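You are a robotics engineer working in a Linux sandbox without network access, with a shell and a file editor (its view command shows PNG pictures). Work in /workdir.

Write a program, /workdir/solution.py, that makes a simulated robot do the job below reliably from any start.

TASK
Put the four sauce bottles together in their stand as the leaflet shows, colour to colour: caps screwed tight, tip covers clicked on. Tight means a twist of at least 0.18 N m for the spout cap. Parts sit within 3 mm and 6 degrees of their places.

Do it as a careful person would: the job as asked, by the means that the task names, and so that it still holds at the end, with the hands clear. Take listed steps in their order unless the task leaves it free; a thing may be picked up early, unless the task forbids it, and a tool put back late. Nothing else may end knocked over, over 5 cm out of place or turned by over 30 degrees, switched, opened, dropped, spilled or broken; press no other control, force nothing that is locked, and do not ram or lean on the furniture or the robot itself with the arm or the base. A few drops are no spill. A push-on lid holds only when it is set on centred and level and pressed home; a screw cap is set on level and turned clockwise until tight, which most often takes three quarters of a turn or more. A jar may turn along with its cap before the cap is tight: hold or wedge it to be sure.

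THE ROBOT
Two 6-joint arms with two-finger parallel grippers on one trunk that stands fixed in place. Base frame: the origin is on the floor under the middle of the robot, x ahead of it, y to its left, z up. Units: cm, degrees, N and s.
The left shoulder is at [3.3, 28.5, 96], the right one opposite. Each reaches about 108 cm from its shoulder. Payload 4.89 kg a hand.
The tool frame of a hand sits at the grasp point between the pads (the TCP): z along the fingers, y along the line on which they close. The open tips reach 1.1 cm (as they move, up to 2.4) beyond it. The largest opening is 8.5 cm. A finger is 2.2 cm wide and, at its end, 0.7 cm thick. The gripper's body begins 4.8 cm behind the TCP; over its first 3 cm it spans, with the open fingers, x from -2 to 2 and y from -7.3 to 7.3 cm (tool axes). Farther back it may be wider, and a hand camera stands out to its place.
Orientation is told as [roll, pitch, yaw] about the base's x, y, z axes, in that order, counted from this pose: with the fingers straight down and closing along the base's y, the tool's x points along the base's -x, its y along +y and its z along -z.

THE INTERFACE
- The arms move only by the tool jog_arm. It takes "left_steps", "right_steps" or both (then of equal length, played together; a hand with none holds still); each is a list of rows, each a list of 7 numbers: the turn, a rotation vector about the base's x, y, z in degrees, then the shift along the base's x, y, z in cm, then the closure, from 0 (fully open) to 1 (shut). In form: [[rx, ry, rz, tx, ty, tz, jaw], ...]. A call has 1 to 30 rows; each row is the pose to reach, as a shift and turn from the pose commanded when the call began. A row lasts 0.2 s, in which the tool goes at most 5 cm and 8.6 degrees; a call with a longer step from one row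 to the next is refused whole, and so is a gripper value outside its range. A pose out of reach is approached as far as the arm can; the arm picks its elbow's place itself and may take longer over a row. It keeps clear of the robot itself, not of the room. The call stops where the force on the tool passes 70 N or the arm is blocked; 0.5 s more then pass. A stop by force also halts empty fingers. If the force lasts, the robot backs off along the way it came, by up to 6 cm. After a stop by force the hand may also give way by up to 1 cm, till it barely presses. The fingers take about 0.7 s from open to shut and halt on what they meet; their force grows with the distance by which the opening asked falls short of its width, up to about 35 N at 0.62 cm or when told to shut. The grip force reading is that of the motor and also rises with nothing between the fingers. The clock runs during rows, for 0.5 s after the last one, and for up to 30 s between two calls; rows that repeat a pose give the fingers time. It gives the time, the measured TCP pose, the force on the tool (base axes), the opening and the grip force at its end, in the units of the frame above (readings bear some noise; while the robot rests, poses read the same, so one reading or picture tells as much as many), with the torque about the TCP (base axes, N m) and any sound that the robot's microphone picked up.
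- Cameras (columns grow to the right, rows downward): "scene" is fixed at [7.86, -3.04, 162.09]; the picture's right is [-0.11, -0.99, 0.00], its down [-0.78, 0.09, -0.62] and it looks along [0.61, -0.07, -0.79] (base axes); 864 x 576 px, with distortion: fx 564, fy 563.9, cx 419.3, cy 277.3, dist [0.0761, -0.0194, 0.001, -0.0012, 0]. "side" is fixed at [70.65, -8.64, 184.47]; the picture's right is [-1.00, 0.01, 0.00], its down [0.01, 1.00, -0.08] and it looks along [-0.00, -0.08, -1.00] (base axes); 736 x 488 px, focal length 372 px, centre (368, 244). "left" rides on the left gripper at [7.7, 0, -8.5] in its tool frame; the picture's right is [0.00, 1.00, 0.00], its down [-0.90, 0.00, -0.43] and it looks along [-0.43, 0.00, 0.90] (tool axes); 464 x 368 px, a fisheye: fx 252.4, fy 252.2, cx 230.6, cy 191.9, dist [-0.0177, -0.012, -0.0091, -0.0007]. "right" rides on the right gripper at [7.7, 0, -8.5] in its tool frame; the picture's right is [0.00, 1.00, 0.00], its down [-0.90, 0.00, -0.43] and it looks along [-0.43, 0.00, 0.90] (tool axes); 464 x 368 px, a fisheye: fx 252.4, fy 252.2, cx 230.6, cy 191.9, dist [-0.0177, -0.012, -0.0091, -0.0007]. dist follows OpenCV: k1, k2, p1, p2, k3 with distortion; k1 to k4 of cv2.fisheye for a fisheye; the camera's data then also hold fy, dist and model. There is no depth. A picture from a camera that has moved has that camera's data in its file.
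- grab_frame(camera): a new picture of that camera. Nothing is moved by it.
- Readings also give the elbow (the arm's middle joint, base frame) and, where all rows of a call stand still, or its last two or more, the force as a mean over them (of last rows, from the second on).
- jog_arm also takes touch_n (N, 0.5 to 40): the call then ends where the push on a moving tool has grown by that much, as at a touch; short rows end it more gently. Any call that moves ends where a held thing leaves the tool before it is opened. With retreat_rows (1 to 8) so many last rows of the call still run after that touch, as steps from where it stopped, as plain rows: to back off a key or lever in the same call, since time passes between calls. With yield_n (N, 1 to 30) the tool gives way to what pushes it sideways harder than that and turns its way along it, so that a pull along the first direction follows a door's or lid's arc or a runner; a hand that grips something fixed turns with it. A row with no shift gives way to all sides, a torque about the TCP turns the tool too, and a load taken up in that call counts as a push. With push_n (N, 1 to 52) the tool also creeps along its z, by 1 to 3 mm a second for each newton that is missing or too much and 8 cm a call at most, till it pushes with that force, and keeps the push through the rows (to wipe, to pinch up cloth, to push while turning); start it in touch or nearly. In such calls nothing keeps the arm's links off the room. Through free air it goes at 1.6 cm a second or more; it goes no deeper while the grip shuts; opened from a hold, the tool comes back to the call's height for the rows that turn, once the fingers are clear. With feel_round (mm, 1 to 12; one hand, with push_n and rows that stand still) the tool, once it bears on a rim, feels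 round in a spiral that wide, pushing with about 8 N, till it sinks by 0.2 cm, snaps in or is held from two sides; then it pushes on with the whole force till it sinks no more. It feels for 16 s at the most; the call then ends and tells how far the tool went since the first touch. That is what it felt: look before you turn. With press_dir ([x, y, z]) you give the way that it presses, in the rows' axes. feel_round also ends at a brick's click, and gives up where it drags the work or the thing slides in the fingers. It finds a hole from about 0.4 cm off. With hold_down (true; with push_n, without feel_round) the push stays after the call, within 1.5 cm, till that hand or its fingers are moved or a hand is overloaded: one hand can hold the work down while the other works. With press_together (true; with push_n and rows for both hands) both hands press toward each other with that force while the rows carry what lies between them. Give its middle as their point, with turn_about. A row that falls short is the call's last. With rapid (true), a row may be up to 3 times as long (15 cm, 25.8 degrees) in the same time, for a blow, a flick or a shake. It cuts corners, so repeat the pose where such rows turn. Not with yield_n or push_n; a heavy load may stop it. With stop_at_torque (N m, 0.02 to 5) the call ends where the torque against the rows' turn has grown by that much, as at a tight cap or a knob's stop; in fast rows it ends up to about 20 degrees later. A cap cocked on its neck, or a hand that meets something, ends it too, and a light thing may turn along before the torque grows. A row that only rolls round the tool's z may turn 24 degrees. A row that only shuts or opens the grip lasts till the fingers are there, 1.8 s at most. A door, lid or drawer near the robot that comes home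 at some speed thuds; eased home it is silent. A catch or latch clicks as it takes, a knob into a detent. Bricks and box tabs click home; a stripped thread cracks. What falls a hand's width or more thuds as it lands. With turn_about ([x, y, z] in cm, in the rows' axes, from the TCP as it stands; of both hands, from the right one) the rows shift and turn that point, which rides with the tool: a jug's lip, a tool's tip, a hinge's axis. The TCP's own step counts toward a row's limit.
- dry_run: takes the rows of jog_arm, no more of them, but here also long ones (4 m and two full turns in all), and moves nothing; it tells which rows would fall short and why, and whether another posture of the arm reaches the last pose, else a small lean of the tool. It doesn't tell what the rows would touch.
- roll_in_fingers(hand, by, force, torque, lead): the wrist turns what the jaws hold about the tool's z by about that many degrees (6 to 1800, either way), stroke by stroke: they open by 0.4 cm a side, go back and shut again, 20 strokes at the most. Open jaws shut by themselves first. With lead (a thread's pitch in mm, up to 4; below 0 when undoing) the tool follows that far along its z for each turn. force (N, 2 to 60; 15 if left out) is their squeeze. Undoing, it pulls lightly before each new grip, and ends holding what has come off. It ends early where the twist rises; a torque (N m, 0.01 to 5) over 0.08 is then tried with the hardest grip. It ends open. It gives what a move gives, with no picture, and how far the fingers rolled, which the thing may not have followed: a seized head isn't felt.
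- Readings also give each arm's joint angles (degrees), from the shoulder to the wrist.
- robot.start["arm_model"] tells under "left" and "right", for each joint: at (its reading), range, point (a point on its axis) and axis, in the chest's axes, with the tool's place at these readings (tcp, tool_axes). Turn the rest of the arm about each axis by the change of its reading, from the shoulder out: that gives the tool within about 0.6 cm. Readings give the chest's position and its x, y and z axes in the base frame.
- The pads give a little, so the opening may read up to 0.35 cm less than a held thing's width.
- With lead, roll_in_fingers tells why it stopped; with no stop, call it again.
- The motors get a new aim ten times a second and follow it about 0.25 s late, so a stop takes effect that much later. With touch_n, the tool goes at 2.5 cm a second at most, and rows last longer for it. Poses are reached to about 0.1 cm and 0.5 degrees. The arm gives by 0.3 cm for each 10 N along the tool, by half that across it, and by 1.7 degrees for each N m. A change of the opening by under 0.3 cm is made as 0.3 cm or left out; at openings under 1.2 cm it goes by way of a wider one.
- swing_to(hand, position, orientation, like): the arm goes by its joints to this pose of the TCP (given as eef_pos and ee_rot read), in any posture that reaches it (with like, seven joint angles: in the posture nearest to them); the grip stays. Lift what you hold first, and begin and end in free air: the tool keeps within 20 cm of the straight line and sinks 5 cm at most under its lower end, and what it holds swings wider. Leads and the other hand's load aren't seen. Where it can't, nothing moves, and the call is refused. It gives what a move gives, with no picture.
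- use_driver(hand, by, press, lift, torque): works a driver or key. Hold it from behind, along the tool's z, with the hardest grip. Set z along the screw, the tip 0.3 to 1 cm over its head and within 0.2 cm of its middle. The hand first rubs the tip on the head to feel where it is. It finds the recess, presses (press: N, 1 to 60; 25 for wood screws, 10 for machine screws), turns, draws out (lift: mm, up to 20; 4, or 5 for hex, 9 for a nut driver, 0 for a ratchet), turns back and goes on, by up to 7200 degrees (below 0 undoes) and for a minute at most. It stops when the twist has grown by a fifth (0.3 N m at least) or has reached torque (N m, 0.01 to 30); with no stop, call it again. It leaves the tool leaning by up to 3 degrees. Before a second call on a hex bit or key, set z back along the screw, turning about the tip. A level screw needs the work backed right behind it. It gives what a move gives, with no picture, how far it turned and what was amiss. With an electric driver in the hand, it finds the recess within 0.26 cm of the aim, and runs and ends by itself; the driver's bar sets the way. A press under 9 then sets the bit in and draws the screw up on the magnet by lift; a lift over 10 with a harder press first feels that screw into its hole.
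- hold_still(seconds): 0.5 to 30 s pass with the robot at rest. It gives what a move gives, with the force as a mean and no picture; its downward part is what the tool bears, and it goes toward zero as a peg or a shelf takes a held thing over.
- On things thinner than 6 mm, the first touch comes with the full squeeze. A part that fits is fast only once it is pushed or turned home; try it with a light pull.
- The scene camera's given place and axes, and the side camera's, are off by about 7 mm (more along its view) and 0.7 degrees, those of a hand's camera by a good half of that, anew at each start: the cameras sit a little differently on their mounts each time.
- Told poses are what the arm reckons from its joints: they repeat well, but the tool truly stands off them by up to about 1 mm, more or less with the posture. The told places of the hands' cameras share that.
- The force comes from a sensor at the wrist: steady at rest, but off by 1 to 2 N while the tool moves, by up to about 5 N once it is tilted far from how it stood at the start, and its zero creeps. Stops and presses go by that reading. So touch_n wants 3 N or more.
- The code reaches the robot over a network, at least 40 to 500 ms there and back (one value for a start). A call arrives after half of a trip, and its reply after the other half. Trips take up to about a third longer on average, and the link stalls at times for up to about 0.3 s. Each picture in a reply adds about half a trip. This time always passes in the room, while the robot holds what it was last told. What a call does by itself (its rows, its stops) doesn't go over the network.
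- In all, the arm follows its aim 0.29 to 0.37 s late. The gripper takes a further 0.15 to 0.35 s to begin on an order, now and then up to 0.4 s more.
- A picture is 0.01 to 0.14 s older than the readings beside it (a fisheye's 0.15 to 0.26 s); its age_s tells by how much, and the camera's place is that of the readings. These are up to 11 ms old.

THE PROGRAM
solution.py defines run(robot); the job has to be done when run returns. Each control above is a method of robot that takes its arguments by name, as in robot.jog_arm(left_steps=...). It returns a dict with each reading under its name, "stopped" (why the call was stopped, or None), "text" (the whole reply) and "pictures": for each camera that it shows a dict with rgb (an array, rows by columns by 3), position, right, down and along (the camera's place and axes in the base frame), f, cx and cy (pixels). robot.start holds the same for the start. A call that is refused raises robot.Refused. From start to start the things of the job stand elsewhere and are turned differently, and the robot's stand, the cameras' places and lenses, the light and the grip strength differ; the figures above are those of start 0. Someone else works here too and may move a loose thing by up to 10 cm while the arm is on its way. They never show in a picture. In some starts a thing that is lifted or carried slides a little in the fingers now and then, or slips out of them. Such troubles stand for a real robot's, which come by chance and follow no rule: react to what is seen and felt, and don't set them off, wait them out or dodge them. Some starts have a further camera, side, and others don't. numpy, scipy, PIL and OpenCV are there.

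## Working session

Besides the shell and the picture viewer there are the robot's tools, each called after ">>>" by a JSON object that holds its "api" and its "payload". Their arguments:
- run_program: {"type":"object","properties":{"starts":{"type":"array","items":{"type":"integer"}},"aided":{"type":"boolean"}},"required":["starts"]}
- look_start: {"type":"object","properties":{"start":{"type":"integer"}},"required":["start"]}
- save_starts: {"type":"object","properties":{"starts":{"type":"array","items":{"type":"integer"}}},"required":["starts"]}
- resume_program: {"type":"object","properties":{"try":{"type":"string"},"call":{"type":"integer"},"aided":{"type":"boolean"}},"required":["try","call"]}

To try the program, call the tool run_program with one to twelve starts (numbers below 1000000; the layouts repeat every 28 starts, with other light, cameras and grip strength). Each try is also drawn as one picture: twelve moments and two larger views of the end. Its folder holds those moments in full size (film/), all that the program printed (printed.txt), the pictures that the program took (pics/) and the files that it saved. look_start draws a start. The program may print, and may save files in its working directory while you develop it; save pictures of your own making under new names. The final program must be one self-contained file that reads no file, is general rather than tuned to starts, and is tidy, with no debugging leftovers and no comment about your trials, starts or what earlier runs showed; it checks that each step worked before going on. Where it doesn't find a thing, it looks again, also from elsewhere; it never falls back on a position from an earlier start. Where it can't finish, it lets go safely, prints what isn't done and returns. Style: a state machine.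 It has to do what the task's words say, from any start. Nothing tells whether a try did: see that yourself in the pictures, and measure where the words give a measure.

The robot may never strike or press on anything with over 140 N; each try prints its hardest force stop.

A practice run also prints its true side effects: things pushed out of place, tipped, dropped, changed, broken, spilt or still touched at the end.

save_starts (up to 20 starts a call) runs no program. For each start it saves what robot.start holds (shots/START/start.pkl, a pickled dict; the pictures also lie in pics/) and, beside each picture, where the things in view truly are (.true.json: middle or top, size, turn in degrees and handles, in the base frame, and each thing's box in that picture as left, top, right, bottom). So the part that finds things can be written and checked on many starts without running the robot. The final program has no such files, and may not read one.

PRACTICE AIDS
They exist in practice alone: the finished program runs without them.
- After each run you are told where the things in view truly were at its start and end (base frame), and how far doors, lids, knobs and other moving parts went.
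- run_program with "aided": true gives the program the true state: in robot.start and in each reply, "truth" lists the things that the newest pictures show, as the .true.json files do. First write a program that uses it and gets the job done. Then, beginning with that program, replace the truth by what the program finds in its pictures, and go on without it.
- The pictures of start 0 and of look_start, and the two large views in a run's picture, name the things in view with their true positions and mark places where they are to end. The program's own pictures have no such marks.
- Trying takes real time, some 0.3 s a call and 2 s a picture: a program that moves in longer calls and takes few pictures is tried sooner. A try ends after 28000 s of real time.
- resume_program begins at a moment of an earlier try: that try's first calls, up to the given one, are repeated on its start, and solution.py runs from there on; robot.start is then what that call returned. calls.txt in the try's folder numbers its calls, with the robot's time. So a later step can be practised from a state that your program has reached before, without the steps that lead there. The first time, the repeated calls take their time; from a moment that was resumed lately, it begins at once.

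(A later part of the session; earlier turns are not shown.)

```bash
cd /workdir/dev; cat src/6_arm.py src/7_plan.py
```

```text
# --------------------------------------------------------------------------- moving the arms

PARKED = {"right": Pose(np.array([30.0, -55.0, 112.0]), aim(0)), "left": Pose(np.array([30.0, 55.0, 112.0]), aim(0))}
ROW_SHIFT, ROW_TURN, ROWS_PER_CALL = 3.5, 7.0, 20
TRAVEL_MARGIN = 1.5


class Lost(Setback):
    """The part has left the fingers."""


class Link:
    """The robot and its newest readings."""

    def __init__(self, robot):
        self.robot, self.reply = robot, robot.start

    def jog(self, **arguments):
        try:
            self.reply = self.robot.jog_arm(**arguments)
        except self.robot.Refused as refusal:
            raise Setback(f"a move was refused: {refusal}") from None

    def heard(self, sound):
        return any(line.startswith("heard") and sound in line for line in self.reply["text"].splitlines())


def line(start, goal, step=ROW_SHIFT):
    """Poses along the straight way between two poses."""
    distance, angle = start.gap(goal)
    count = int(max(distance / step, angle / ROW_TURN)) + 1
    rotation, shift = turn_vector(goal.rotation @ start.rotation.T), goal.position - start.position
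    return [Pose(start.position + shift * share, turn(rotation * share) @ start.rotation)
            for share in np.arange(1, count + 1) / count]


class Arm:
    """One arm with its gripper and its camera."""

    def __init__(self, link, hand, room):
        self.link, self.hand, self.room = link, hand, room
        self.other = self.lens = None
        self.opening = FULL_OPENING
        self.held = self.held_width = None

    def reading(self, name):
        return np.array(self.link.reply[f"{self.hand}_{name}"], float)

    @property
    def pose(self):
        rotation = Rotation.from_euler("xyz", self.reading("ee_rot"), degrees=True).as_matrix()
        return Pose(self.reading("eef_pos"), rotation @ FINGERS_DOWN)

    @property
    def width(self):
        return float(self.reading("opening"))

    @property
    def load(self):
        """The held part in the base frame."""
        return self.held.carried(*self.pose)

    def torque_about(self, axis):
        """The torque on the hand about an upright axis."""
        lever = (self.pose.position - axis) / 100
        return (self.reading("wrist_torque") + np.cross(lever, self.reading("wrist_force")))[2]

    def joints(self, pose):
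        found = posture(self.hand, *pose)
        return found.joints if found else None

    # ---- room to move

    def balls(self, pose, opening, held=None):
        """The arm, the hand and what it holds as balls; None if the pose is out of reach."""
        found = posture(self.hand, *pose)
        if found is None:
            return None
        outline = hand_balls(round(opening, 1))
        return np.vstack([found.balls, placed(np.vstack([outline, held.balls()]) if held else outline, *pose)])

    def clearance(self, poses, opening, held=None, skip=(), other=None):
        """For each pose the free distance to things and to the ground; other is the other arm as balls."""
        bodies = [self.balls(pose, opening, held) for pose in poses]
        if any(body is None for body in bodies):
            return np.full((2, len(poses)), -np.inf)
        points, radii = np.array(bodies)[..., :3], bodies[0][:, 3]
        things = self.room.to_things(points, skip)
        if other is not None:
            things = np.minimum(things, (norm(points[..., None, :] - other[:, :3]) - other[:, 3]).min(-1) - 0.7)
        return np.array([(things - radii).min(-1), (self.room.to_ground(points) - radii).min(-1)])

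    def body(self):
        return self.balls(self.pose, self.width, self.held)

    def joint_path(self, poses):
        """Poses at most a row apart that lead through the given ones with even joint speeds."""
        path = []
        for start, goal in zip(poses, poses[1:]):
            first, last = self.joints(start), self.joints(goal)
            rough = [pose_of(self.hand, joints) for joints in np.linspace(first, last, 9)]
            gaps = np.array([a.gap(b) for a, b in zip(rough, rough[1:])]).max(0) / (ROW_SHIFT, ROW_TURN)
            if gaps.max() > 1e-3:
                between = np.linspace(first, last, int(gaps.max() * 8) + 2)[1:-1]
                path += [pose_of(self.hand, joints) for joints in between] + [goal, goal]
        return path or [poses[-1]]

    def raised(self, pose, level):
        """A pose lifted until hand and load are above a level, and drawn in as far as the reach asks."""
        body = self.balls(pose, self.width, self.held)
        rise = max(level - (body[:, 2] - body[:, 3]).min(), 0)
        inward = unit((ARM_BASE[self.hand] - pose.position) * FLAT)
        candidates = (pose.shifted(UP * rise + inward * pull) for pull in np.arange(0, 25, 1.5))
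        return next((candidate for candidate in candidates if self.joints(candidate) is not None), pose)

    def detours(self, start, goal):
        """Lists of poses to go by, the plainest first."""
        if norm((goal.position - start.position) * FLAT) < 7.5 and start.gap(goal)[1] < 25:
            yield []
        cruise = max([part.middle[2] + part.shape.size for part in self.room.loose] + [78.0]) + 1.5
        for level in sorted({cruise} | {level for level in (83.0, 88.0, 93.0, 97.0, 102.0) if level > cruise}):
            yield [self.raised(start, level), self.raised(goal, level)]
        for level, back in product((cruise, 93.0, 102.0), (8.0, 16.0)):
            vias = [self.raised(start, level), self.raised(goal, level)]
            for way in (-self.room.stand.v, unit((ARM_BASE[self.hand] - goal.position) * FLAT)):
                drawn = [via.shifted(way * back) for via in vias]
                for middle in (drawn[:1], drawn[1:], drawn):
                    yield [vias[0], *middle, vias[1]]
                yield [vias[0], drawn[1], goal.shifted(way * back)]
                yield [start.shifted(way * back), drawn[0], vias[1]]

    def route(self, goal):
        """A free way to a pose; the margin may be smaller only close to its ends."""
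        start = self.pose
        if self.joints(start) is None or self.joints(goal) is None:
            return line(start, goal)
        if self.room.stand is None:
            return self.joint_path([start, goal])
        opening, other = max(self.width, self.opening), self.other.body()
        for vias in self.detours(start, goal):
            if any(self.joints(via) is None for via in vias):
                continue
            path = self.joint_path([start, *vias, goal])
            fine = [start] + [pose for a, b in zip([start] + path, path) for pose in line(a, b, 1.8)]
            free = self.clearance(fine, opening, self.held, other=other).min(0)
            run = np.cumsum([0] + [norm(b.position - a.position) for a, b in zip(fine, fine[1:])])
            needed = np.minimum(np.minimum(free[0] + 0.1 * run, free[-1] + 0.1 * (run[-1] - run)) - 0.3, TRAVEL_MARGIN)
            if np.isfinite(free).all() and (free >= needed).all():
                return path
        raise Setback(f"the {self.hand} arm has no free way")

    # ---- moves

    def jog(self, rows, **options):
        """Play rows of (turn, shift); tells why they were stopped, if they were."""
        closure = 1 - self.opening / FULL_OPENING
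        steps = [[float(value) for value in (*rotation, *shift, closure)] for rotation, shift in rows]
        self.link.jog(**{f"{self.hand}_steps": steps}, **options)
        if self.held and self.width < self.held_width - 0.45:
            raise Lost(f"the {self.held} has left the fingers")
        return self.link.reply["stopped"]

    def follow(self, path, **options):
        for first in range(0, len(path), ROWS_PER_CALL):
            position, rotation = self.pose
            stop = self.jog([(turn_vector(pose.rotation @ rotation.T), pose.position - position)
                             for pose in path[first:first + ROWS_PER_CALL]], **options)
            if stop:
                return stop
        return None

    def shift(self, offset, step=2.0, **options):
        """Move by an offset from the pose that was last commanded."""
        count = min(int(norm(offset) / step) + 1, 28)
        return self.jog([(np.zeros(3), offset * min(n / count, 1)) for n in range(1, count + 2)], **options)

    def back_off(self, offset):
        """Move clear of a contact; a stop on the way does not keep the hand there."""
        goal = self.pose.shifted(offset)
        if self.shift(offset):
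            self.follow(line(self.pose, goal, 2.0))

    def glide(self, goal, touch=6.0):
        """Go straight to a pose, gently; tells whether it was reached without a touch."""
        self.follow(line(self.pose, goal, 1.5) + [goal], touch_n=touch)
        return self.pose.gap(goal)[0] < 0.3

    def settle(self, goal):
        """Go to a pose close by, as exactly as the arm can."""
        for _ in range(2):
            distance, angle = self.pose.gap(goal)
            if distance < 0.08 and angle < 0.6:
                break
            if self.follow(line(self.pose, goal, 2.0) + [goal]):
                raise Setback(f"the {self.hand} hand met something")

    def travel(self, goal, opening=None):
        if opening is not None:
            self.opening = opening
        for _ in range(2):
            stop = self.follow(self.route(goal) + [goal])
            if stop and "held thing" not in stop:
                raise Setback(f"the {self.hand} arm was stopped on its way: {stop}")
            distance, angle = self.pose.gap(goal)
            if distance < 0.5 and angle < 2:
                return
        raise Setback(f"the {self.hand} arm did not get to its place")

    def room_to_turn(self, axis, way):
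        """How far the hand can turn about an upright axis, counterclockwise if way is 1 and clockwise if it is -1."""
        start, before = self.pose, self.joints(self.pose)
        skip = [part for part in self.room.parts if norm((part.middle - axis) * FLAT) < 1]
        for angle in range(10, 330, 10):
            pose = start.turned(UP * way * angle, axis)
            joints = self.joints(pose)
            if (joints is None or abs(joints[5]) > JOINT_RANGE[5, 1] - 6 or abs(joints - before).max() > 30
                    or self.clearance([pose], max(self.width, self.opening), skip=skip).min() < 0.1):
                break
            before = joints
        return angle - 10

    def twist(self, angle, axis, step=8.0, **options):
        """Turn about an upright axis; tells why it was stopped, if it was."""
        for part in np.diff(np.linspace(0, angle, int(abs(angle) / step / 27) + 2)):
            count = int(abs(part) / step) + 1
            pivot = [float(value) for value in (axis - self.pose.position) * FLAT]
            stop = self.jog([(UP * part * min(n / count, 1), np.zeros(3)) for n in range(1, count + 3)],
                            turn_about=pivot, **options)
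            if stop:
                return stop
        return None

    def park(self):
        if self.pose.gap(PARKED[self.hand])[0] > 2:
            self.travel(PARKED[self.hand])

    def grip(self, opening):
        self.opening = opening
        self.jog([(np.zeros(3), np.zeros(3))] * 3)

    def release(self, opening):
        self.held = None
        self.grip(opening)

    # ---- pictures

    def picture(self):
        return self.link.robot.grab_frame(camera=self.hand)["pictures"][self.hand]

    def look(self):
        return View(self.picture(), self.lens, self.width)

    def look_at(self, point, spots, skip=(), side=None):
        """Look at a point from a free place that puts it at one of some spots of the tool frame.

        If side is given, the camera is to look from that direction.
        """
        outward, now = azimuth_of(point - ARM_BASE[self.hand]), self.joints(self.pose)
        leans = [(0, 0)] + [(lean, outward + off) for lean in (15, 30, 45) for off in (0, -50, 50)]
        options = []
        for (rank, spot), (lean, toward), yaw in product(enumerate(spots), leans, range(0, 360, 30)):
            rotation = aim(yaw, lean, toward)
            pose = Pose(point - rotation @ spot, rotation)
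            joints = self.joints(pose)
            if joints is not None:
                cost = rank + lean / 20 + abs(joints[5]) / 120 + (0 if now is None else abs(joints - now).max() / 200)
                cost += (abs(angle_between(pose.eye - point, UP) - 22) if side is None
                         else angle_between((pose.eye - point) * FLAT, side)) / 25
                options.append((cost, len(options), pose))
        for _, _, pose in sorted(options):
            if (self.clearance([pose], FULL_OPENING, self.held, other=self.other.body()).min() > TRAVEL_MARGIN
                    and not self.room.hides(pose.eye, point, skip)):
                self.travel(pose, None if self.held else max(self.opening, 6.0))
                return self.look()
        raise Setback(f"the {self.hand} hand has no place to look from")


# --------------------------------------------------------------------------- planning grasps

# Where the pads take a part: the height over its base, its width there, the opening to come with,
# how far the tips reach past that point, and by how much they close askew of straight across it.
# The first hold of each kind is the one to fit it with.
Hold = namedtuple("Hold", "height width opening depth skew", defaults=[0])
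HOLDS = {
    "bottle": (Hold(12.4, 3.4, 5.5, 0.7), Hold(9.3, 5.0, 6.6, 1.2)),
    "seal": (Hold(0.25, 0.75, 1.6, 0.25),),
    "valve": (Hold(1.55, 1.2, 3.0, 0.42), Hold(0.72, 3.5, 4.8, 0.5)),
    "cap": (Hold(1.5, 4.5, 5.7, 0.9),),
    "cover": (Hold(0.95, 1.4, 2.8, 0.6), Hold(0.9, 1.8, 3.0, 0.5, 90), Hold(0.9, 2.0, 3.3, 0.5, 25),
              Hold(0.9, 2.2, 3.4, 0.5, 55)),
}
SEAL_OFFSET = 1.88
RIGHTS_ITSELF = {"bottle": 0, "seal": 0, "valve": 25, "cap": 25, "cover": 0}  # from this tilt, when let go
MOST_LEAN, APPROACH, GROUND_GAP = 55.0, 4.5, 0.1
# Where the held part hovers for the last look: how far over the top of what it goes on, and how far beside it.
HOVER = {"bottle": (1.5, 0.0), "seal": (4.0, 3.0), "valve": (4.0, 2.5), "cap": (4.5, 2.7), "cover": (3.0, 4.5)}
TOPS = {"bottle": 3.8, "seal": 13.0, "valve": 13.0, "cap": 14.3, "cover": 17.25}  # over the cup's floor

# purpose is "fit", "raise" (stand it up on a free spot) or "move" (lay it down where it is easier to take).
Grasp = namedtuple("Grasp", "arm hold pose approach held purpose cost")
Drop = namedtuple("Drop", "pose part")


def tidied(part):
    """The part with a tilt that is within the noise of a plain one set to that."""
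    for tilt in (0, 90, 180):
        if abs(part.tilt - tilt) < 7:
            return part.moved(part.middle, sin(radians(tilt)) * unit(part.axis * FLAT) + cos(radians(tilt)) * UP)
    return part


def orientations(part, hold, level):
    """Tool orientations whose pads fit a hold; level is a direction to count from for an upright part."""
    first = unit(np.cross(part.axis, UP)) if abs(part.axis[2]) < 0.999 else level
    if hold.skew:
        closings = [turn(UP * angle) @ first for angle in {hold.skew, 180 - hold.skew, 180 + hold.skew, 360 - hold.skew}]
    else:
        closings = [turn(part.axis * angle) @ first for angle in range(0, 360, 15)]
    for closing in closings:
        if abs(closing[2]) < 0.52:
            for pitch in span(60, 7.5):
                forward = turn(closing * pitch) @ unit(closing * closing[2] - UP)
                yield np.array([np.cross(closing, forward), closing, forward]).T


def grip_pose(part, hold, rotation, to_ground, side=0):
    """The pose that has a hold's point between the pads, the fingers clear of ground and part; None if there is none."""
    point = part.point(hold.height) + rotation[:, 1] * side * SEAL_OFFSET
    tip = reach_of_tips(hold.width)
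    fingers = np.vstack([hand_balls(round(hold.width + 0.3, 1)), hand_balls(hold.opening)])
    fingers = fingers[fingers[:, 2] > -4]
    for toward_corner in (0.0, 0.5) if abs(rotation[2, 0]) > 0.2 else (0.0,):
        position = point - rotation @ [-toward_corner * np.sign(rotation[2, 0]), 0, tip - hold.depth]
        for rise in np.arange(0, 0.9, 0.08):
            pose = Pose(position + UP * rise, rotation)
            on_pad = rotation.T @ (point - pose.position)
            if abs(on_pad[0]) > 0.85 or tip - on_pad[2] < min(0.6 * hold.depth, 0.33):
                break
            balls = placed(fingers, *pose)
            if (to_ground(balls[:, :3]) - balls[:, 3]).min() >= GROUND_GAP and (
                    part.kind == "seal" or (part.distance(balls[:, :3]) - balls[:, 3]).min() >= GROUND_GAP):
                return pose
    return None


def centred(held, hold, side):
    """A part in the tool frame, as the closing pads have lined it up."""
    axis = held.axis if hold.skew else unit(held.axis * [1, 0, 1])
    point = held.point(hold.height) * [1, 0, 1] - [0, side * SEAL_OFFSET, 0]
    return held.moved(point + axis * (held.shape.height / 2 - hold.height), axis)


def strain(joints):
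    """A cost for joints near the ends of their ranges."""
    spare = np.minimum(joints - JOINT_RANGE[:, 0], JOINT_RANGE[:, 1] - joints)
    return np.maximum(1 - spare / 12, 0).sum() * 1.5 + abs(joints[5]) / 200


def upright(rotation, held):
    """The nearest tool orientation in which a held part's axis points up."""
    return turn(swing(rotation @ held.axis, UP)) @ rotation


def hover_over(held, rotation, seat):
    """The pose from which the camera sees both a held part and its seat."""
    over, beside = HOVER[held.kind]
    middle = at_height(seat.middle, CUP_FLOOR + TOPS[held.kind] + over + held.shape.height / 2)
    if rotation[2, 0] > -0.3:
        middle -= unit(rotation[:, 0] * FLAT) * beside
    return Pose(middle - rotation @ held.middle, rotation)


def plan_fitting(arm, held, sauce):
    """The orientation in which a held part goes into its seat best; None if there is none."""
    room, options = arm.room, []
    seat = room.seat(held.kind, sauce)
    for yaw in range(0, 360, 15):
        rotation = upright(aim(room.stand.yaw + yaw), held)
        final, hover = Pose(seat.middle - rotation @ held.middle, rotation), hover_over(held, rotation, seat)
        joints = [arm.joints(pose) for pose in (final, hover)]
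        if all(entry is not None for entry in joints):
            off_front = angle_between((rotation[:, 0] - 2 * rotation[:, 2]) * FLAT, -room.stand.v)
            options.append((max(map(strain, joints)) + off_front / 60, yaw, final, hover))
    width = HOLDS[held.kind][0].opening
    for _, _, final, hover in sorted(options):
        if (arm.clearance([final, hover], width, skip=room.stack(sauce)).min() > 0.4
                and arm.clearance([hover], width, held).min() > 0.8):
            return final.rotation
    return None


def free_spots(room, part):
    """Places with much room round them that the right hand reaches from straight above, the best first."""
    spots = table_map(room, TABLE_TOP)[::5, ::5]
    spots[..., 2] = room.floor_under(spots)
    free = np.minimum(room.to_things(spots + UP, [part]), room.to_steps(spots) + 1.5)
    free = np.minimum(free, room.inside_table(spots) - 1.5)
    reach = norm((spots - ARM_BASE["right"]) * FLAT)
    score = np.minimum(free, 8) + 3 - norm((spots - part.middle) * FLAT) / 40 - np.maximum(reach - 74, 0) / 8
    return peaks(score * (free > part.shape.radius + 2.2) * (reach > 48) * (reach < 86), spots, 0, 5)[:8]


def plan_drop(arm, held, hold, rotation, part, sauce, follow_up):
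    """Where and how to set down a part that is held in an orientation; None if there is no good way.

    With follow_up it must be possible to take the part from there and get on with it.
    """
    for spot in free_spots(arm.room, part):
        options = []
        for yaw in range(0, 360, 20):
            turned = turn(UP * yaw) @ rotation
            pose = Pose(spot - turned @ held.middle, turned)
            body = placed(np.vstack([hand_balls(hold.opening), hand_balls(round(hold.width, 1)), held.balls()]), *pose)
            pose = pose.shifted(UP * (spot[2] + GROUND_GAP - (body[:, 2] - body[:, 3]).min()))
            joints = arm.joints(pose)
            if joints is not None:
                top_end = (turned @ held.axis) * FLAT
                options.append((strain(joints) - top_end @ unit(ARM_BASE["right"] - spot), yaw, pose))
        tried = 0
        for _, _, pose in sorted(options):
            things, ground = arm.clearance([pose, pose.shifted(UP * APPROACH)], hold.opening, held, [part]).min(1)
            if things < 1.0 or ground < 0:
                continue
            lying = held.carried(*pose)
            if lying.tilt <= RIGHTS_ITSELF[part.kind] + 1:
                lying = lying.moved(lying.point(0) + UP * lying.shape.height / 2, UP)
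            lying = lying.resting_on(spot[2])
            if not follow_up or plan_grasp([arm if arm.hand == "right" else arm.other], lying, sauce, part):
                return Drop(pose, lying)
            tried += 1
            if tried == 3:
                break
    return None


def drop_rotation(grasp_rotation, held, purpose):
    """The orientation, apart from its yaw, in which a held part is set down."""
    if purpose == "move":
        return grasp_rotation
    rotation = upright(FINGERS_DOWN, held)
    excess = max(angle_between(rotation[:, 2], -UP) - MOST_LEAN, 0)
    return turn(unit(np.cross(rotation[:, 2], -UP)) * excess) @ rotation


def purposes(part, hold, rotation):
    """What a grasp can be good for, with a cost for each."""
    slant = angle_between(rotation[:, 2], -part.axis)
    if hold == HOLDS[part.kind][0] and slant <= (MOST_LEAN if part.kind == "cover" else 1):
        yield "fit", (slant / 40) ** 2 + (1.5 if rotation[:, 0] @ part.axis < -0.2 else 0)
    if not hold.skew:
        if slant <= MOST_LEAN + RIGHTS_ITSELF[part.kind]:
            yield "raise", 6 + (min(slant, MOST_LEAN) / 40) ** 2 + max(slant - MOST_LEAN, 0) / 10
        elif part.tilt > 150 and slant - MOST_LEAN < 100:
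            yield "raise", 8 + slant / 20
    if part.tilt > 10:
        yield "move", 14


def plan_grasp(arms, part, sauce, instead_of=None):
    """The best way to take a part; None if there is none.

    instead_of is the part's present self when this looks ahead to a place where it is to be laid.
    """
    room, skip, part = arms[0].room, [part, instead_of], tidied(part)
    options = []
    for rank, hold in enumerate(HOLDS[part.kind]):
        for rotation in orientations(part, hold, room.table.v):
            cost = 2 * rank + (angle_between(rotation[:, 2], -UP) / 40) ** 2 + 6 * abs(rotation[2, 1])
            if part.kind == "seal":
                cost += 3 * abs(rotation[:, 1] @ room.table.u)
            for (purpose, extra), arm, side in product(purposes(part, hold, rotation), arms,
                                                       (1, -1) if part.kind == "seal" else (0,)):
                if purpose != "move" or not instead_of:
                    total = cost + extra + (2 if arm.hand == "left" else 0)
                    options.append((total, len(options), arm, hold, rotation, side, purpose))
    best = None
    for cost, _, arm, hold, rotation, side, purpose in sorted(options):
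        if best and cost >= best.cost:
            break
        if arm.joints(Pose(part.point(hold.height) - rotation[:, 2] * 1.5, rotation)) is None:
            continue
        pose = grip_pose(part, hold, rotation, room.to_ground, side)
        if pose is None:
            continue
        approach = pose.shifted(APPROACH * unit(UP - rotation[:, 2]))
        things, ground = arm.clearance(line(approach, pose, 1.2) + [approach], hold.opening, skip=skip).min(1)
        if things < 0.15 or ground < 0.05:
            continue
        now = arm.joints(arm.pose)
        cost += 3 * max(1.2 - things, 0) + max(strain(arm.joints(entry)) for entry in (pose, approach))
        cost += 0 if now is None else abs(arm.joints(approach) - now).max() / 150
        if best and cost >= best.cost:
            continue
        held = centred(part.relative_to(*pose), hold, side)
        if purpose == "fit":
            possible = plan_fitting(arm, held, sauce) is not None
        else:
            possible = plan_drop(arm, held, hold, drop_rotation(rotation, held, purpose), instead_of or skip[0], sauce,
                                 follow_up=purpose == "move")
        if possible:
            best = Grasp(arm, hold, pose, approach, held, purpose, cost)
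    return best


# The hand that holds a bottle comes from the front, leaning over its camera; the other twists the cap from above.
BODY_HEIGHT, BODY_OPENING, BODY_GRIP, STROKE = 79.8, 5.8, 4.6, 60.0
Teamwork = namedtuple("Teamwork", "holder body before twister skirt above")


def plan_tightening(arms, sauce):
    """How one hand can hold a bottle while the other twists its cap; None if they cannot."""
    room, hold = arms[0].room, HOLDS["cap"][0]
    cap, stack = room.seat("cap", sauce), room.stack(sauce)
    for holder, twister in (arms, arms[::-1]):
        for lean, depth in product((62, 68, 56), (1.2, 1.5)):
            rotation = aim(room.stand.yaw + 90, lean, room.stand.yaw + 90)
            body = Pose(at_height(cap.middle, BODY_HEIGHT) - room.stand.v * depth, rotation)
            before = body.shifted(-7 * rotation[:, 2])
            if holder.clearance(line(before, body, 1.5) + [before], BODY_OPENING, skip=stack).min() < 0.1:
                continue
            outward, options = azimuth_of(cap.middle - ARM_BASE[twister.hand]), []
            for slant, off, flip in product(range(0, 41, 5), range(0, 360, 15), (0, 180)):
                rotation = aim(outward + off + flip, slant, outward + off)
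                skirt = Pose(cap.point(hold.height) - rotation[:, 2] * (reach_of_tips(hold.width) - hold.depth), rotation)
                poses = [skirt.turned(-UP * angle, cap.middle) for angle in np.linspace(0, STROKE + 15, 6)]
                poses += [pose.shifted(UP * 6) for pose in poses[::5]]
                joints = [twister.joints(pose) for pose in poses]
                if all(entry is not None for entry in joints) and np.abs(np.diff(joints[:6], axis=0)).max() < 40:
                    options.append((slant / 15 + max(map(strain, joints)), len(options), poses))
            for _, _, poses in sorted(options):
                if twister.clearance(poses, hold.opening, skip=stack, other=holder.balls(body, BODY_OPENING)).min() > 0.2:
                    return Teamwork(holder, body, before, twister, poses[0], poses[6])
    return None
```

```bash
cd /workdir/dev; cat src/3_vision.py src/5_fits.py
```

```text
# ------------------------------------------------------------------------------------ vision

# Straight stretches of the fully open gripper's outline (tool frame, the side y > 0), and how
# many points are taken along each.
GRIPPER_EDGES = (
    ((0.92, 4.33, 0.83), (0.94, 4.90, 0.86), 3), ((-1.13, 4.26, 1.03), (0.87, 4.25, 1.03), 5),
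    ((-1.16, 4.26, -2.58), (-1.18, 4.26, 0.72), 7), ((0.68, 5.52, -0.95), (0.79, 5.50, -2.64), 4),
    ((0.73, 6.09, -3.25), (0.80, 6.52, -3.49), 3), ((1.17, 7.28, -4.47), (1.16, 7.10, -6.00), 6),
    ((1.14, 0.71, -4.98), (1.15, 1.26, -4.99), 4), ((1.08, 1.55, -5.17), (1.02, 1.56, -5.35), 2),
)
HUES = {"red": (-20, 10), "brown": (10, 35), "yellow": (35, 70), "green": (100, 162), "teal": (162, 200),
        "blue": (200, 235)}
WIDEST_VIEW = 56.0

Blob = namedtuple("Blob", "ray solid_angle border wholeness")


def sample(image, pixels):
    return map_coordinates(image, [pixels[..., 1], pixels[..., 0]], order=1, mode="nearest")


def morph(mask, operation, size):
    return cv2.morphologyEx(mask.astype(np.uint8), operation, np.ones((size, size), np.uint8)) > 0


def borders(mask):
    return [line[:, 0] for line in cv2.findContours(mask.astype(np.uint8), cv2.RETR_EXTERNAL, cv2.CHAIN_APPROX_NONE)[0]]


def steepest(layers, spots, outward, reach):
    """Near each spot, along its outward direction: the place of the steepest edge, and that edge's step."""
    steps = span(reach, 0.25)
    profile = np.dstack([sample(layer, spots[:, None] + steps[:, None] * outward[:, None]) for layer in layers])
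    rise, steps = profile[:, 6:] - profile[:, :-6], steps[3:-3]
    rise = norm(rise) if len(layers) > 1 else rise[..., 0]
    weight = np.maximum(rise - rise.max(1, keepdims=True) / 2, 0) * (np.abs(steps - steps[rise.argmax(1), None]) < 2)
    return spots + outward * (weight @ steps / (weight.sum(1) + 1e-9))[:, None], rise.max(1)


class Lens:
    """The fisheye of a hand camera, and how it truly sits on its mount."""

    def __init__(self, picture):
        self.focal = np.array([picture["f"], picture.get("fy", picture["f"])])
        self.centre = np.array([picture["cx"], picture["cy"]])
        self.bend = picture["dist"]
        self.size = np.array(picture["rgb"].shape[1::-1])
        self.mount = np.zeros(6)
        self.white = np.ones(3, np.float32)
        pixels = np.dstack(np.meshgrid(*map(np.arange, self.size)))
        self.field = self.rays(pixels)[..., 2] > cos(radians(WIDEST_VIEW))
        self.field[[0, -1]] = self.field[:, [0, -1]] = False

    def stretch(self, angle):
        return angle * (1 + sum(k * angle ** (2 * n + 2) for n, k in enumerate(self.bend)))

    def rays(self, pixels):
        offset, angles = (pixels - self.centre) / self.focal, np.linspace(0, 1.35, 400)
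        angle = np.interp(norm(offset), self.stretch(angles), angles)[..., None]
        return np.concatenate([unit(offset) * np.sin(angle), np.cos(angle)], -1)

    def project(self, points):
        """Pixels of points in the camera's own frame."""
        radius = norm(points[..., :2]) + 1e-9
        angle = np.minimum(np.arctan2(radius, points[..., 2]), 1.35)
        return self.centre + self.focal * points[..., :2] * (self.stretch(angle) / radius)[..., None]

    def project_tool(self, points, mount=None):
        """Pixels of points in the tool frame."""
        mount = self.mount if mount is None else mount
        return self.project(((points - CAMERA_PLACE) @ CAMERA_AXES - mount[:3]) @ turn(mount[3:]))

    def calibrate(self, pictures):
        """Find the mount from the open gripper's outline, and the colour cast from grey things."""
        pixels = np.concatenate([p["rgb"][20:230:3, 60:400:3].reshape(-1, 3) for p in pictures]).astype(float)
        brightest = pixels.max(1)
        grey = pixels[(pixels.min(1) > 0.78 * brightest) & (brightest > 80) & (brightest < 240)]
        self.white = np.median(grey / grey.mean(1, keepdims=True), 0).astype(np.float32)

        image = np.max([p["rgb"].mean(-1) for p in pictures], 0)
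        points, ways = [], []
        for (start, end, count), side in product(GRIPPER_EDGES, (1, -1)):
            start, end = np.multiply(start, [1, side, 1]), np.multiply(end, [1, side, 1])
            points += [start + (end - start) * (n + 0.5) / count for n in range(count)]
            ways += [(end - start) * side] * count
        points = np.array(points)
        tangents = unit(self.project_tool(points + 1e-3 * np.array(ways)) - self.project_tool(points))
        outward = tangents[:, ::-1] * [1, -1]

        def contrast(mount):
            spots = self.project_tool(points, mount)
            return (sample(image, spots + 3 * outward) - sample(image, spots - 3 * outward)).mean()

        mount = max(grid(span(1, 0.1), span(1, 0.1), span(1.2, 0.3), [0], [0], [0]), key=contrast)
        for reach in (6, 4, 3):
            edges, steps = steepest([image], self.project_tool(points, mount), outward, reach)
            clear = (steps > 12) & (edges[:, 1] < self.size[1] - 4)

            def errors(trial):
                return np.r_[((self.project_tool(points, trial) - edges) * outward).sum(1)[clear], trial[3:] * 0.8]

            mount = least_squares(errors, mount, loss="soft_l1", f_scale=0.4).x
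        self.mount = mount

    def gripper_mask(self, opening):
        """The pixels that the hand's own fingers and palm cover."""
        inner, tip = opening / 2, reach_of_tips(opening)
        pad = grid([-1.1, 0, 1.1], [inner, inner + 0.7], [tip - 0.1, tip - 2, tip - 4])
        backing = grid([-1.0, 1.0], [inner + 0.7, inner + 1.35], [tip - 0.6, tip - 2, tip - 4])
        links = np.vstack([grid([-1.9, 1.9], [inner + 0.2, inner + 1.5, inner + 3.2], [tip - 4.1]),
                           grid([-1.9, 1.9], [1.0, 4.0, 7.2], [-8.0])])
        palm = grid([-1.5, 1.5], [-3.2, -1.6, 0], [-4.8, -7.5])
        mask = np.zeros(self.size[::-1], np.uint8)
        for corners, side in product((pad, backing, links, palm), (1, -1)):
            hull = cv2.convexHull(self.project_tool(corners * [1, side, 1]).round().astype(np.int32))
            cv2.fillConvexPoly(mask, hull, 1)
        return morph(mask, cv2.MORPH_DILATE, 3)


class View:
    """A hand camera's picture, with its pixels sorted by colour."""

    def __init__(self, picture, lens, opening):
        told = Rotation.from_matrix(np.array([picture["right"], picture["down"], picture["along"]]).T).as_matrix()
        self.lens = lens
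        self.origin = picture["position"] + told @ lens.mount[:3]
        self.axes = told @ turn(lens.mount[3:])
        self.open = lens.field & ~lens.gripper_mask(opening)
        self.rgb = cv2.GaussianBlur(picture["rgb"].astype(np.float32), (0, 0), 0.6) / lens.white
        hue, saturation, value = cv2.split(cv2.cvtColor(self.rgb, cv2.COLOR_RGB2HSV))
        hue = (hue + 30) % 360 - 30
        self.layers = np.sqrt(np.moveaxis(self.rgb, -1, 0))
        self.light = np.log(self.rgb[..., 1:].mean(-1) + 12)
        self.chroma = saturation * value / 100
        self.colours, self.known_blobs = {}, {}
        for name, (low, high) in HUES.items():
            tinted = (hue >= low) & (hue < high) & self.open & (saturation > 0.16) & (self.chroma > 0.04)
            strong = morph(tinted & (saturation > 0.3) & (self.chroma > 0.09), cv2.MORPH_OPEN, 2)
            self.colours[name] = morph(strong, cv2.MORPH_DILATE, 5) & tinted

    def project(self, points):
        return self.lens.project((points - self.origin) @ self.axes)

    def rays(self, pixels):
        return self.lens.rays(pixels) @ self.axes.T

    def under(self, mask, pixels):
        pixels = np.clip(pixels.round().astype(int), 0, self.lens.size - 1)
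        return mask[pixels[..., 1], pixels[..., 0]]

    def shows(self, points, colour=None):
        """Whether points lie in the open part of the picture, and on a colour if one is given."""
        return self.under(self.colours[colour] if colour else self.open, self.project(points))

    def scale(self, point):
        """Centimetres per pixel at a point."""
        return norm(point - self.origin) / self.lens.focal[0]

    def on_level(self, rays, z):
        return self.origin + rays * ((z - self.origin[2]) / np.minimum(rays[..., 2], -0.05))[..., None]

    def blobs(self, colour):
        if colour not in self.known_blobs:
            mask = morph(morph(self.colours[colour], cv2.MORPH_CLOSE, 3), cv2.MORPH_OPEN, 3)
            self.known_blobs[colour] = [self.blob(border) for border in borders(mask)]
        return self.known_blobs[colour]

    def blob(self, border, reach=3):
        """The blob whose border runs along the steepest edges close to a closed line of pixels."""
        free = self.under(self.open, border[:, None] + grid([-1, 0, 1], [-1, 0, 1])).all(1)
        outward = unit(np.roll(border, -2, 0) - np.roll(border, 2, 0))[:, ::-1] * [-1, 1]
        border = steepest(self.layers, border + 0.3 * outward, outward, reach)[0]
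        moments = cv2.moments(border.astype(np.float32))
        middle = np.array([moments["m10"], moments["m01"]]) / max(moments["m00"], 1e-6)
        return Blob(self.rays(middle), moments["m00"] / self.lens.focal.prod(), self.rays(border[free]), free.mean())

    def silhouette(self, part):
        """The pixels that a part would cover."""
        mask = np.zeros(self.open.shape, np.uint8)
        circles = self.project(part.circles(part.shape.outline, 24)).round().astype(np.int32)
        for pair in zip(circles, circles[1:]):
            cv2.fillConvexPoly(mask, cv2.convexHull(np.vstack(pair)), 1)
        return mask


# ----------------------------------------------------------- finding things by their colours

# For each kind: the tilts at which it comes to rest (with a cost for the rare ones), the height of the
# middle of its outline over its base, and the least and the most area of that outline.
RESTS = {"bottle": {0: 0, 90: 0}, "valve": {0: 0, 135: 0, 180: 2}, "cap": {0: 0, 90: 0, 121: 0},
         "cover": {90: 0, 0: 0, 180: 0.5}}
BULK = {"bottle": 7.7, "valve": 0.7, "cap": 1.8, "cover": 0.9}
AREAS = {"bottle": (12.0, 27.0), "valve": (3.5, 14.0), "cap": (9.0, 25.0), "cover": (1.2, 4.5)}
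LYING_HEIGHT = {"bottle": 3.8, "valve": 0.8, "cap": 2.0, "cover": 0.7}

Fit = namedtuple("Fit", "part cost error")
LOOSEST_FIT = 1.8  # the mean distance in pixels between a part's outline and its edges in the picture


def sightings(view, room, kind, colour):
    """Spots where a picture shows a blob of a part's colour and size that no known tall thing explains."""
    spots = []
    for blob in view.blobs(colour):
        spot = view.on_level(blob.ray, TABLE_TOP + LYING_HEIGHT[kind])
        spot = view.on_level(blob.ray, room.floor_under(spot) + LYING_HEIGHT[kind])
        least, most = AREAS[kind]
        if (least < blob.solid_angle * norm(spot - view.origin) ** 2 < most and blob.wholeness > 0.75
                and room.inside_table(spot) > 0 and not room.hides(view.origin, spot)):
            spots.append(spot)
    return spots


def find_parts(views, room, kind, colour, count):
    """Up to count loose parts of a kind and colour, the ones that are seen best."""
    spots = [(spot, 1 / view.scale(spot)) for view in views for spot in sightings(view, room, kind, colour)]
    found = []
    while spots and len(found) < count:
        places, weights = map(np.array, zip(*spots))
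        near = norm(places[:, None] - places) < 1.5
        group = near[(near @ weights).argmax()]
        spot = np.average(places[group], 0, weights[group])
        spots = [entry for entry in spots if norm(entry[0] - spot) > 2.5]
        if not any(other.colour == colour and other.distance(spot[None])[0] < 0.3 for other in room.parts):
            fit = fit_resting(Part(kind, colour, spot), spot, views, room)
            if fit and fit.error < 1.2:
                found.append(fit.part)
    return found


def outlines(part, spot, views):
    """For each picture that shows a part's colour about a spot: the rays along the border of that colour."""
    sights = []
    reach = (3.4 if part.kind == "bottle" else hypot(part.shape.radius, part.shape.height - BULK[part.kind])) + 0.8
    for view in views:
        way, distance = unit(spot - view.origin), norm(spot - view.origin)
        blobs = [blob for blob in view.blobs(part.colour) if len(blob.border) > 8
                 and (norm(blob.border - way) * distance < reach).mean() > 0.3]
        if blobs:
            blob = max(blobs, key=lambda blob: blob.solid_angle)
            rays = blob.border[norm(blob.border - way) * distance < reach]
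            sights.append((view, rays[::len(rays) // 60 + 1]))
    return sights


def adjust(part, sights, expectation, inner_weight=1.0):
    """Shift and tilt a part until its outline runs along the rays, within what is expected of it."""
    first, second = across(part.axis)

    def trial(change):
        return part.moved(part.middle + change[:3], part.axis + change[3] * first + change[4] * second)

    def misses(candidate):
        pixels = [candidate.miss(view.origin, rays) / view.scale(part.middle) for view, rays in sights]
        return [np.maximum(miss, miss * inner_weight) for miss in pixels]

    def errors(change):
        candidate = trial(change - 1)
        weighted = [np.sign(miss) * np.sqrt(np.log1p(2 * miss ** 2) * 25 / max(len(miss), 25)) for miss in misses(candidate)]
        return np.concatenate(weighted + [expectation(candidate)])

    result = least_squares(errors, np.ones(5), diff_step=3e-3, max_nfev=20, ftol=1e-3,
                           x_scale=[1, 1, 1, 0.4, 0.4])
    fitted = trial(result.x - 1)
    return Fit(fitted, result.cost, np.minimum(np.abs(np.concatenate(misses(fitted))), 4).mean())


def match(part, sights, expectation):
    """Fit a part to the border of its colour, which gloss and shade may eat into, and then to the edges next to it."""
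    rough = fit = adjust(part, sights, expectation, inner_weight=0.4)
    for reach in (4, 3) if part.kind != "bottle" else ():
        edges = [(view, view.blob(border, reach).border) for view, _ in sights
                 for border in borders(view.silhouette(fit.part))]
        edges = [(view, rays[::len(rays) // 80 + 1]) for view, rays in edges if len(rays) > 8]
        if edges:
            fit = adjust(fit.part, edges, expectation)
    return Fit(fit.part, fit.cost + rough.cost, max(fit.error, rough.error))


def fit_resting(part, spot, views, room):
    """The pose of a part that rests on the table or a tray about a spot; None if no picture shows it."""
    views = sorted((view for view in views if view.shows(spot) and not room.hides(view.origin, spot, [part])),
                   key=lambda view: view.scale(spot))
    sights = outlines(part, spot, views[:3])
    if not sights:
        return None
    floor, fits = room.floor_under(spot), []
    centres = (spot, sights[0][0].on_level(sights[0][1].mean(0), floor + LYING_HEIGHT[part.kind]))
    for tilt, rarity in RESTS[part.kind].items():
        def at_rest(candidate, tilt=radians(tilt), rarity=rarity):
            axis = sin(tilt) * unit(candidate.axis * FLAT) + cos(tilt) * UP
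            return np.r_[(candidate.lowest - floor) / 0.05, (candidate.axis - axis) / 0.02, sqrt(2 * rarity)]

        guesses = []
        for centre, azimuth in product(centres, range(0, 360, 20) if tilt % 180 else (0,)):
            axis = sin(radians(tilt)) * heading(azimuth) + cos(radians(tilt)) * UP
            guess = part.moved(centre + axis * (part.shape.height / 2 - BULK[part.kind]), axis).resting_on(floor)
            guesses.append((sum(np.abs(guess.miss(view.origin, rays)).mean() for view, rays in sights), guess))
        fits.append(match(min(guesses, key=lambda entry: entry[0])[1], sights, at_rest))
        if tilt == 90:
            fits.append(match(fits[-1].part.moved(fits[-1].part.middle, -fits[-1].part.axis), sights, at_rest))
    best = min(fits, key=lambda fit: fit.cost)
    return best._replace(part=best.part.resting_on(floor))


def fit_expected(part, views, shift, tilt, axes=np.eye(3)):
    """The pose of a part that is expected at a place, give or take shifts and tilts along some axes."""
    def as_expected(candidate):
        return np.r_[(candidate.middle - part.middle) @ axes / shift, (candidate.axis - part.axis) @ axes / np.radians(tilt)]

    sights = outlines(part, part.point(BULK[part.kind]), views)
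    return match(part, sights, as_expected) if sights else None


# Circular edges, each (radius, 1 if it is brighter outside else -1).
MOUTH_EDGES = ((MOUTH_RADIUS, 1),)
SEAL_EDGES = ((SEAL_RADIUS + SEAL_CORD, 1), (SEAL_RADIUS - SEAL_CORD, -1))
FLANGE_EDGES, FLANGE_HEIGHT = ((SHAPES["valve"].radius, -1),), 0.75


def fit_ring(views, centre, edges, reach, layer="light", limit=0.6):
    """The centre of level circular edges, and their contrast."""
    gap = max(0.08, 1.2 * min(view.scale(centre) for view in views))
    pattern = np.concatenate([ring(radius + side * gap, radius - side * gap) for radius, side in edges], 1)
    frame, score = search(pattern, lambda pairs: contrast(views, pairs, layer, limit), Frame(centre, 0),
                          [(reach, gap), (reach, gap), FIXED])
    return frame.origin, score


def find_mouth(views, expected):
    """The middle of a standing bottle's mouth; None if it is not about where it is expected."""
    centre, score = fit_ring(views, expected, MOUTH_EDGES, 1.0)
    return centre if score > 0.1 else None


def find_flange(views, valve):
    """The middle of a fitted valve's flange; None if it is not about where it is expected."""
    centre, score = fit_ring(views, valve.point(FLANGE_HEIGHT), FLANGE_EDGES, 1.0, "chroma", 2.0)
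    return centre if score > 0.15 else None


def refit(part, views, room):
    """A loose part as close pictures show it; None if it is not there."""
    if part.kind == "seal":
        centre, score = max((fit_ring(views, at_height(part.middle, floor + SEAL_CORD), SEAL_EDGES, 1.0)
                             for floor in (RIB_TOP, room.floor_under(part.middle))), key=lambda found: found[1])
        return part.moved(centre) if score > 0.15 else None
    if part.kind == "bottle" and part.tilt < 10:
        mouth = find_mouth(views, part.top)
        return None if mouth is None else part.moved(at_height(mouth, part.middle[2]))
    fit = fit_resting(part, part.point(BULK[part.kind]), views, room)
    return fit.part if fit and fit.error < LOOSEST_FIT else None


def detect(views, room, kind, colour, count):
    """Up to count loose parts of a kind and colour that are not known yet."""
    if kind == "seal":
        found = find_seals(views, room)
    elif kind == "bottle":
        found = [bottle for bottle in find_bottles(views, room) if bottle.colour == colour]
    else:
        found = []
    found = [part for part in found if all(norm(part.middle - other.middle) > 3 for other in room.parts)]
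    return found[:count] if found or kind == "seal" else find_parts(views, room, kind, colour, count)
```

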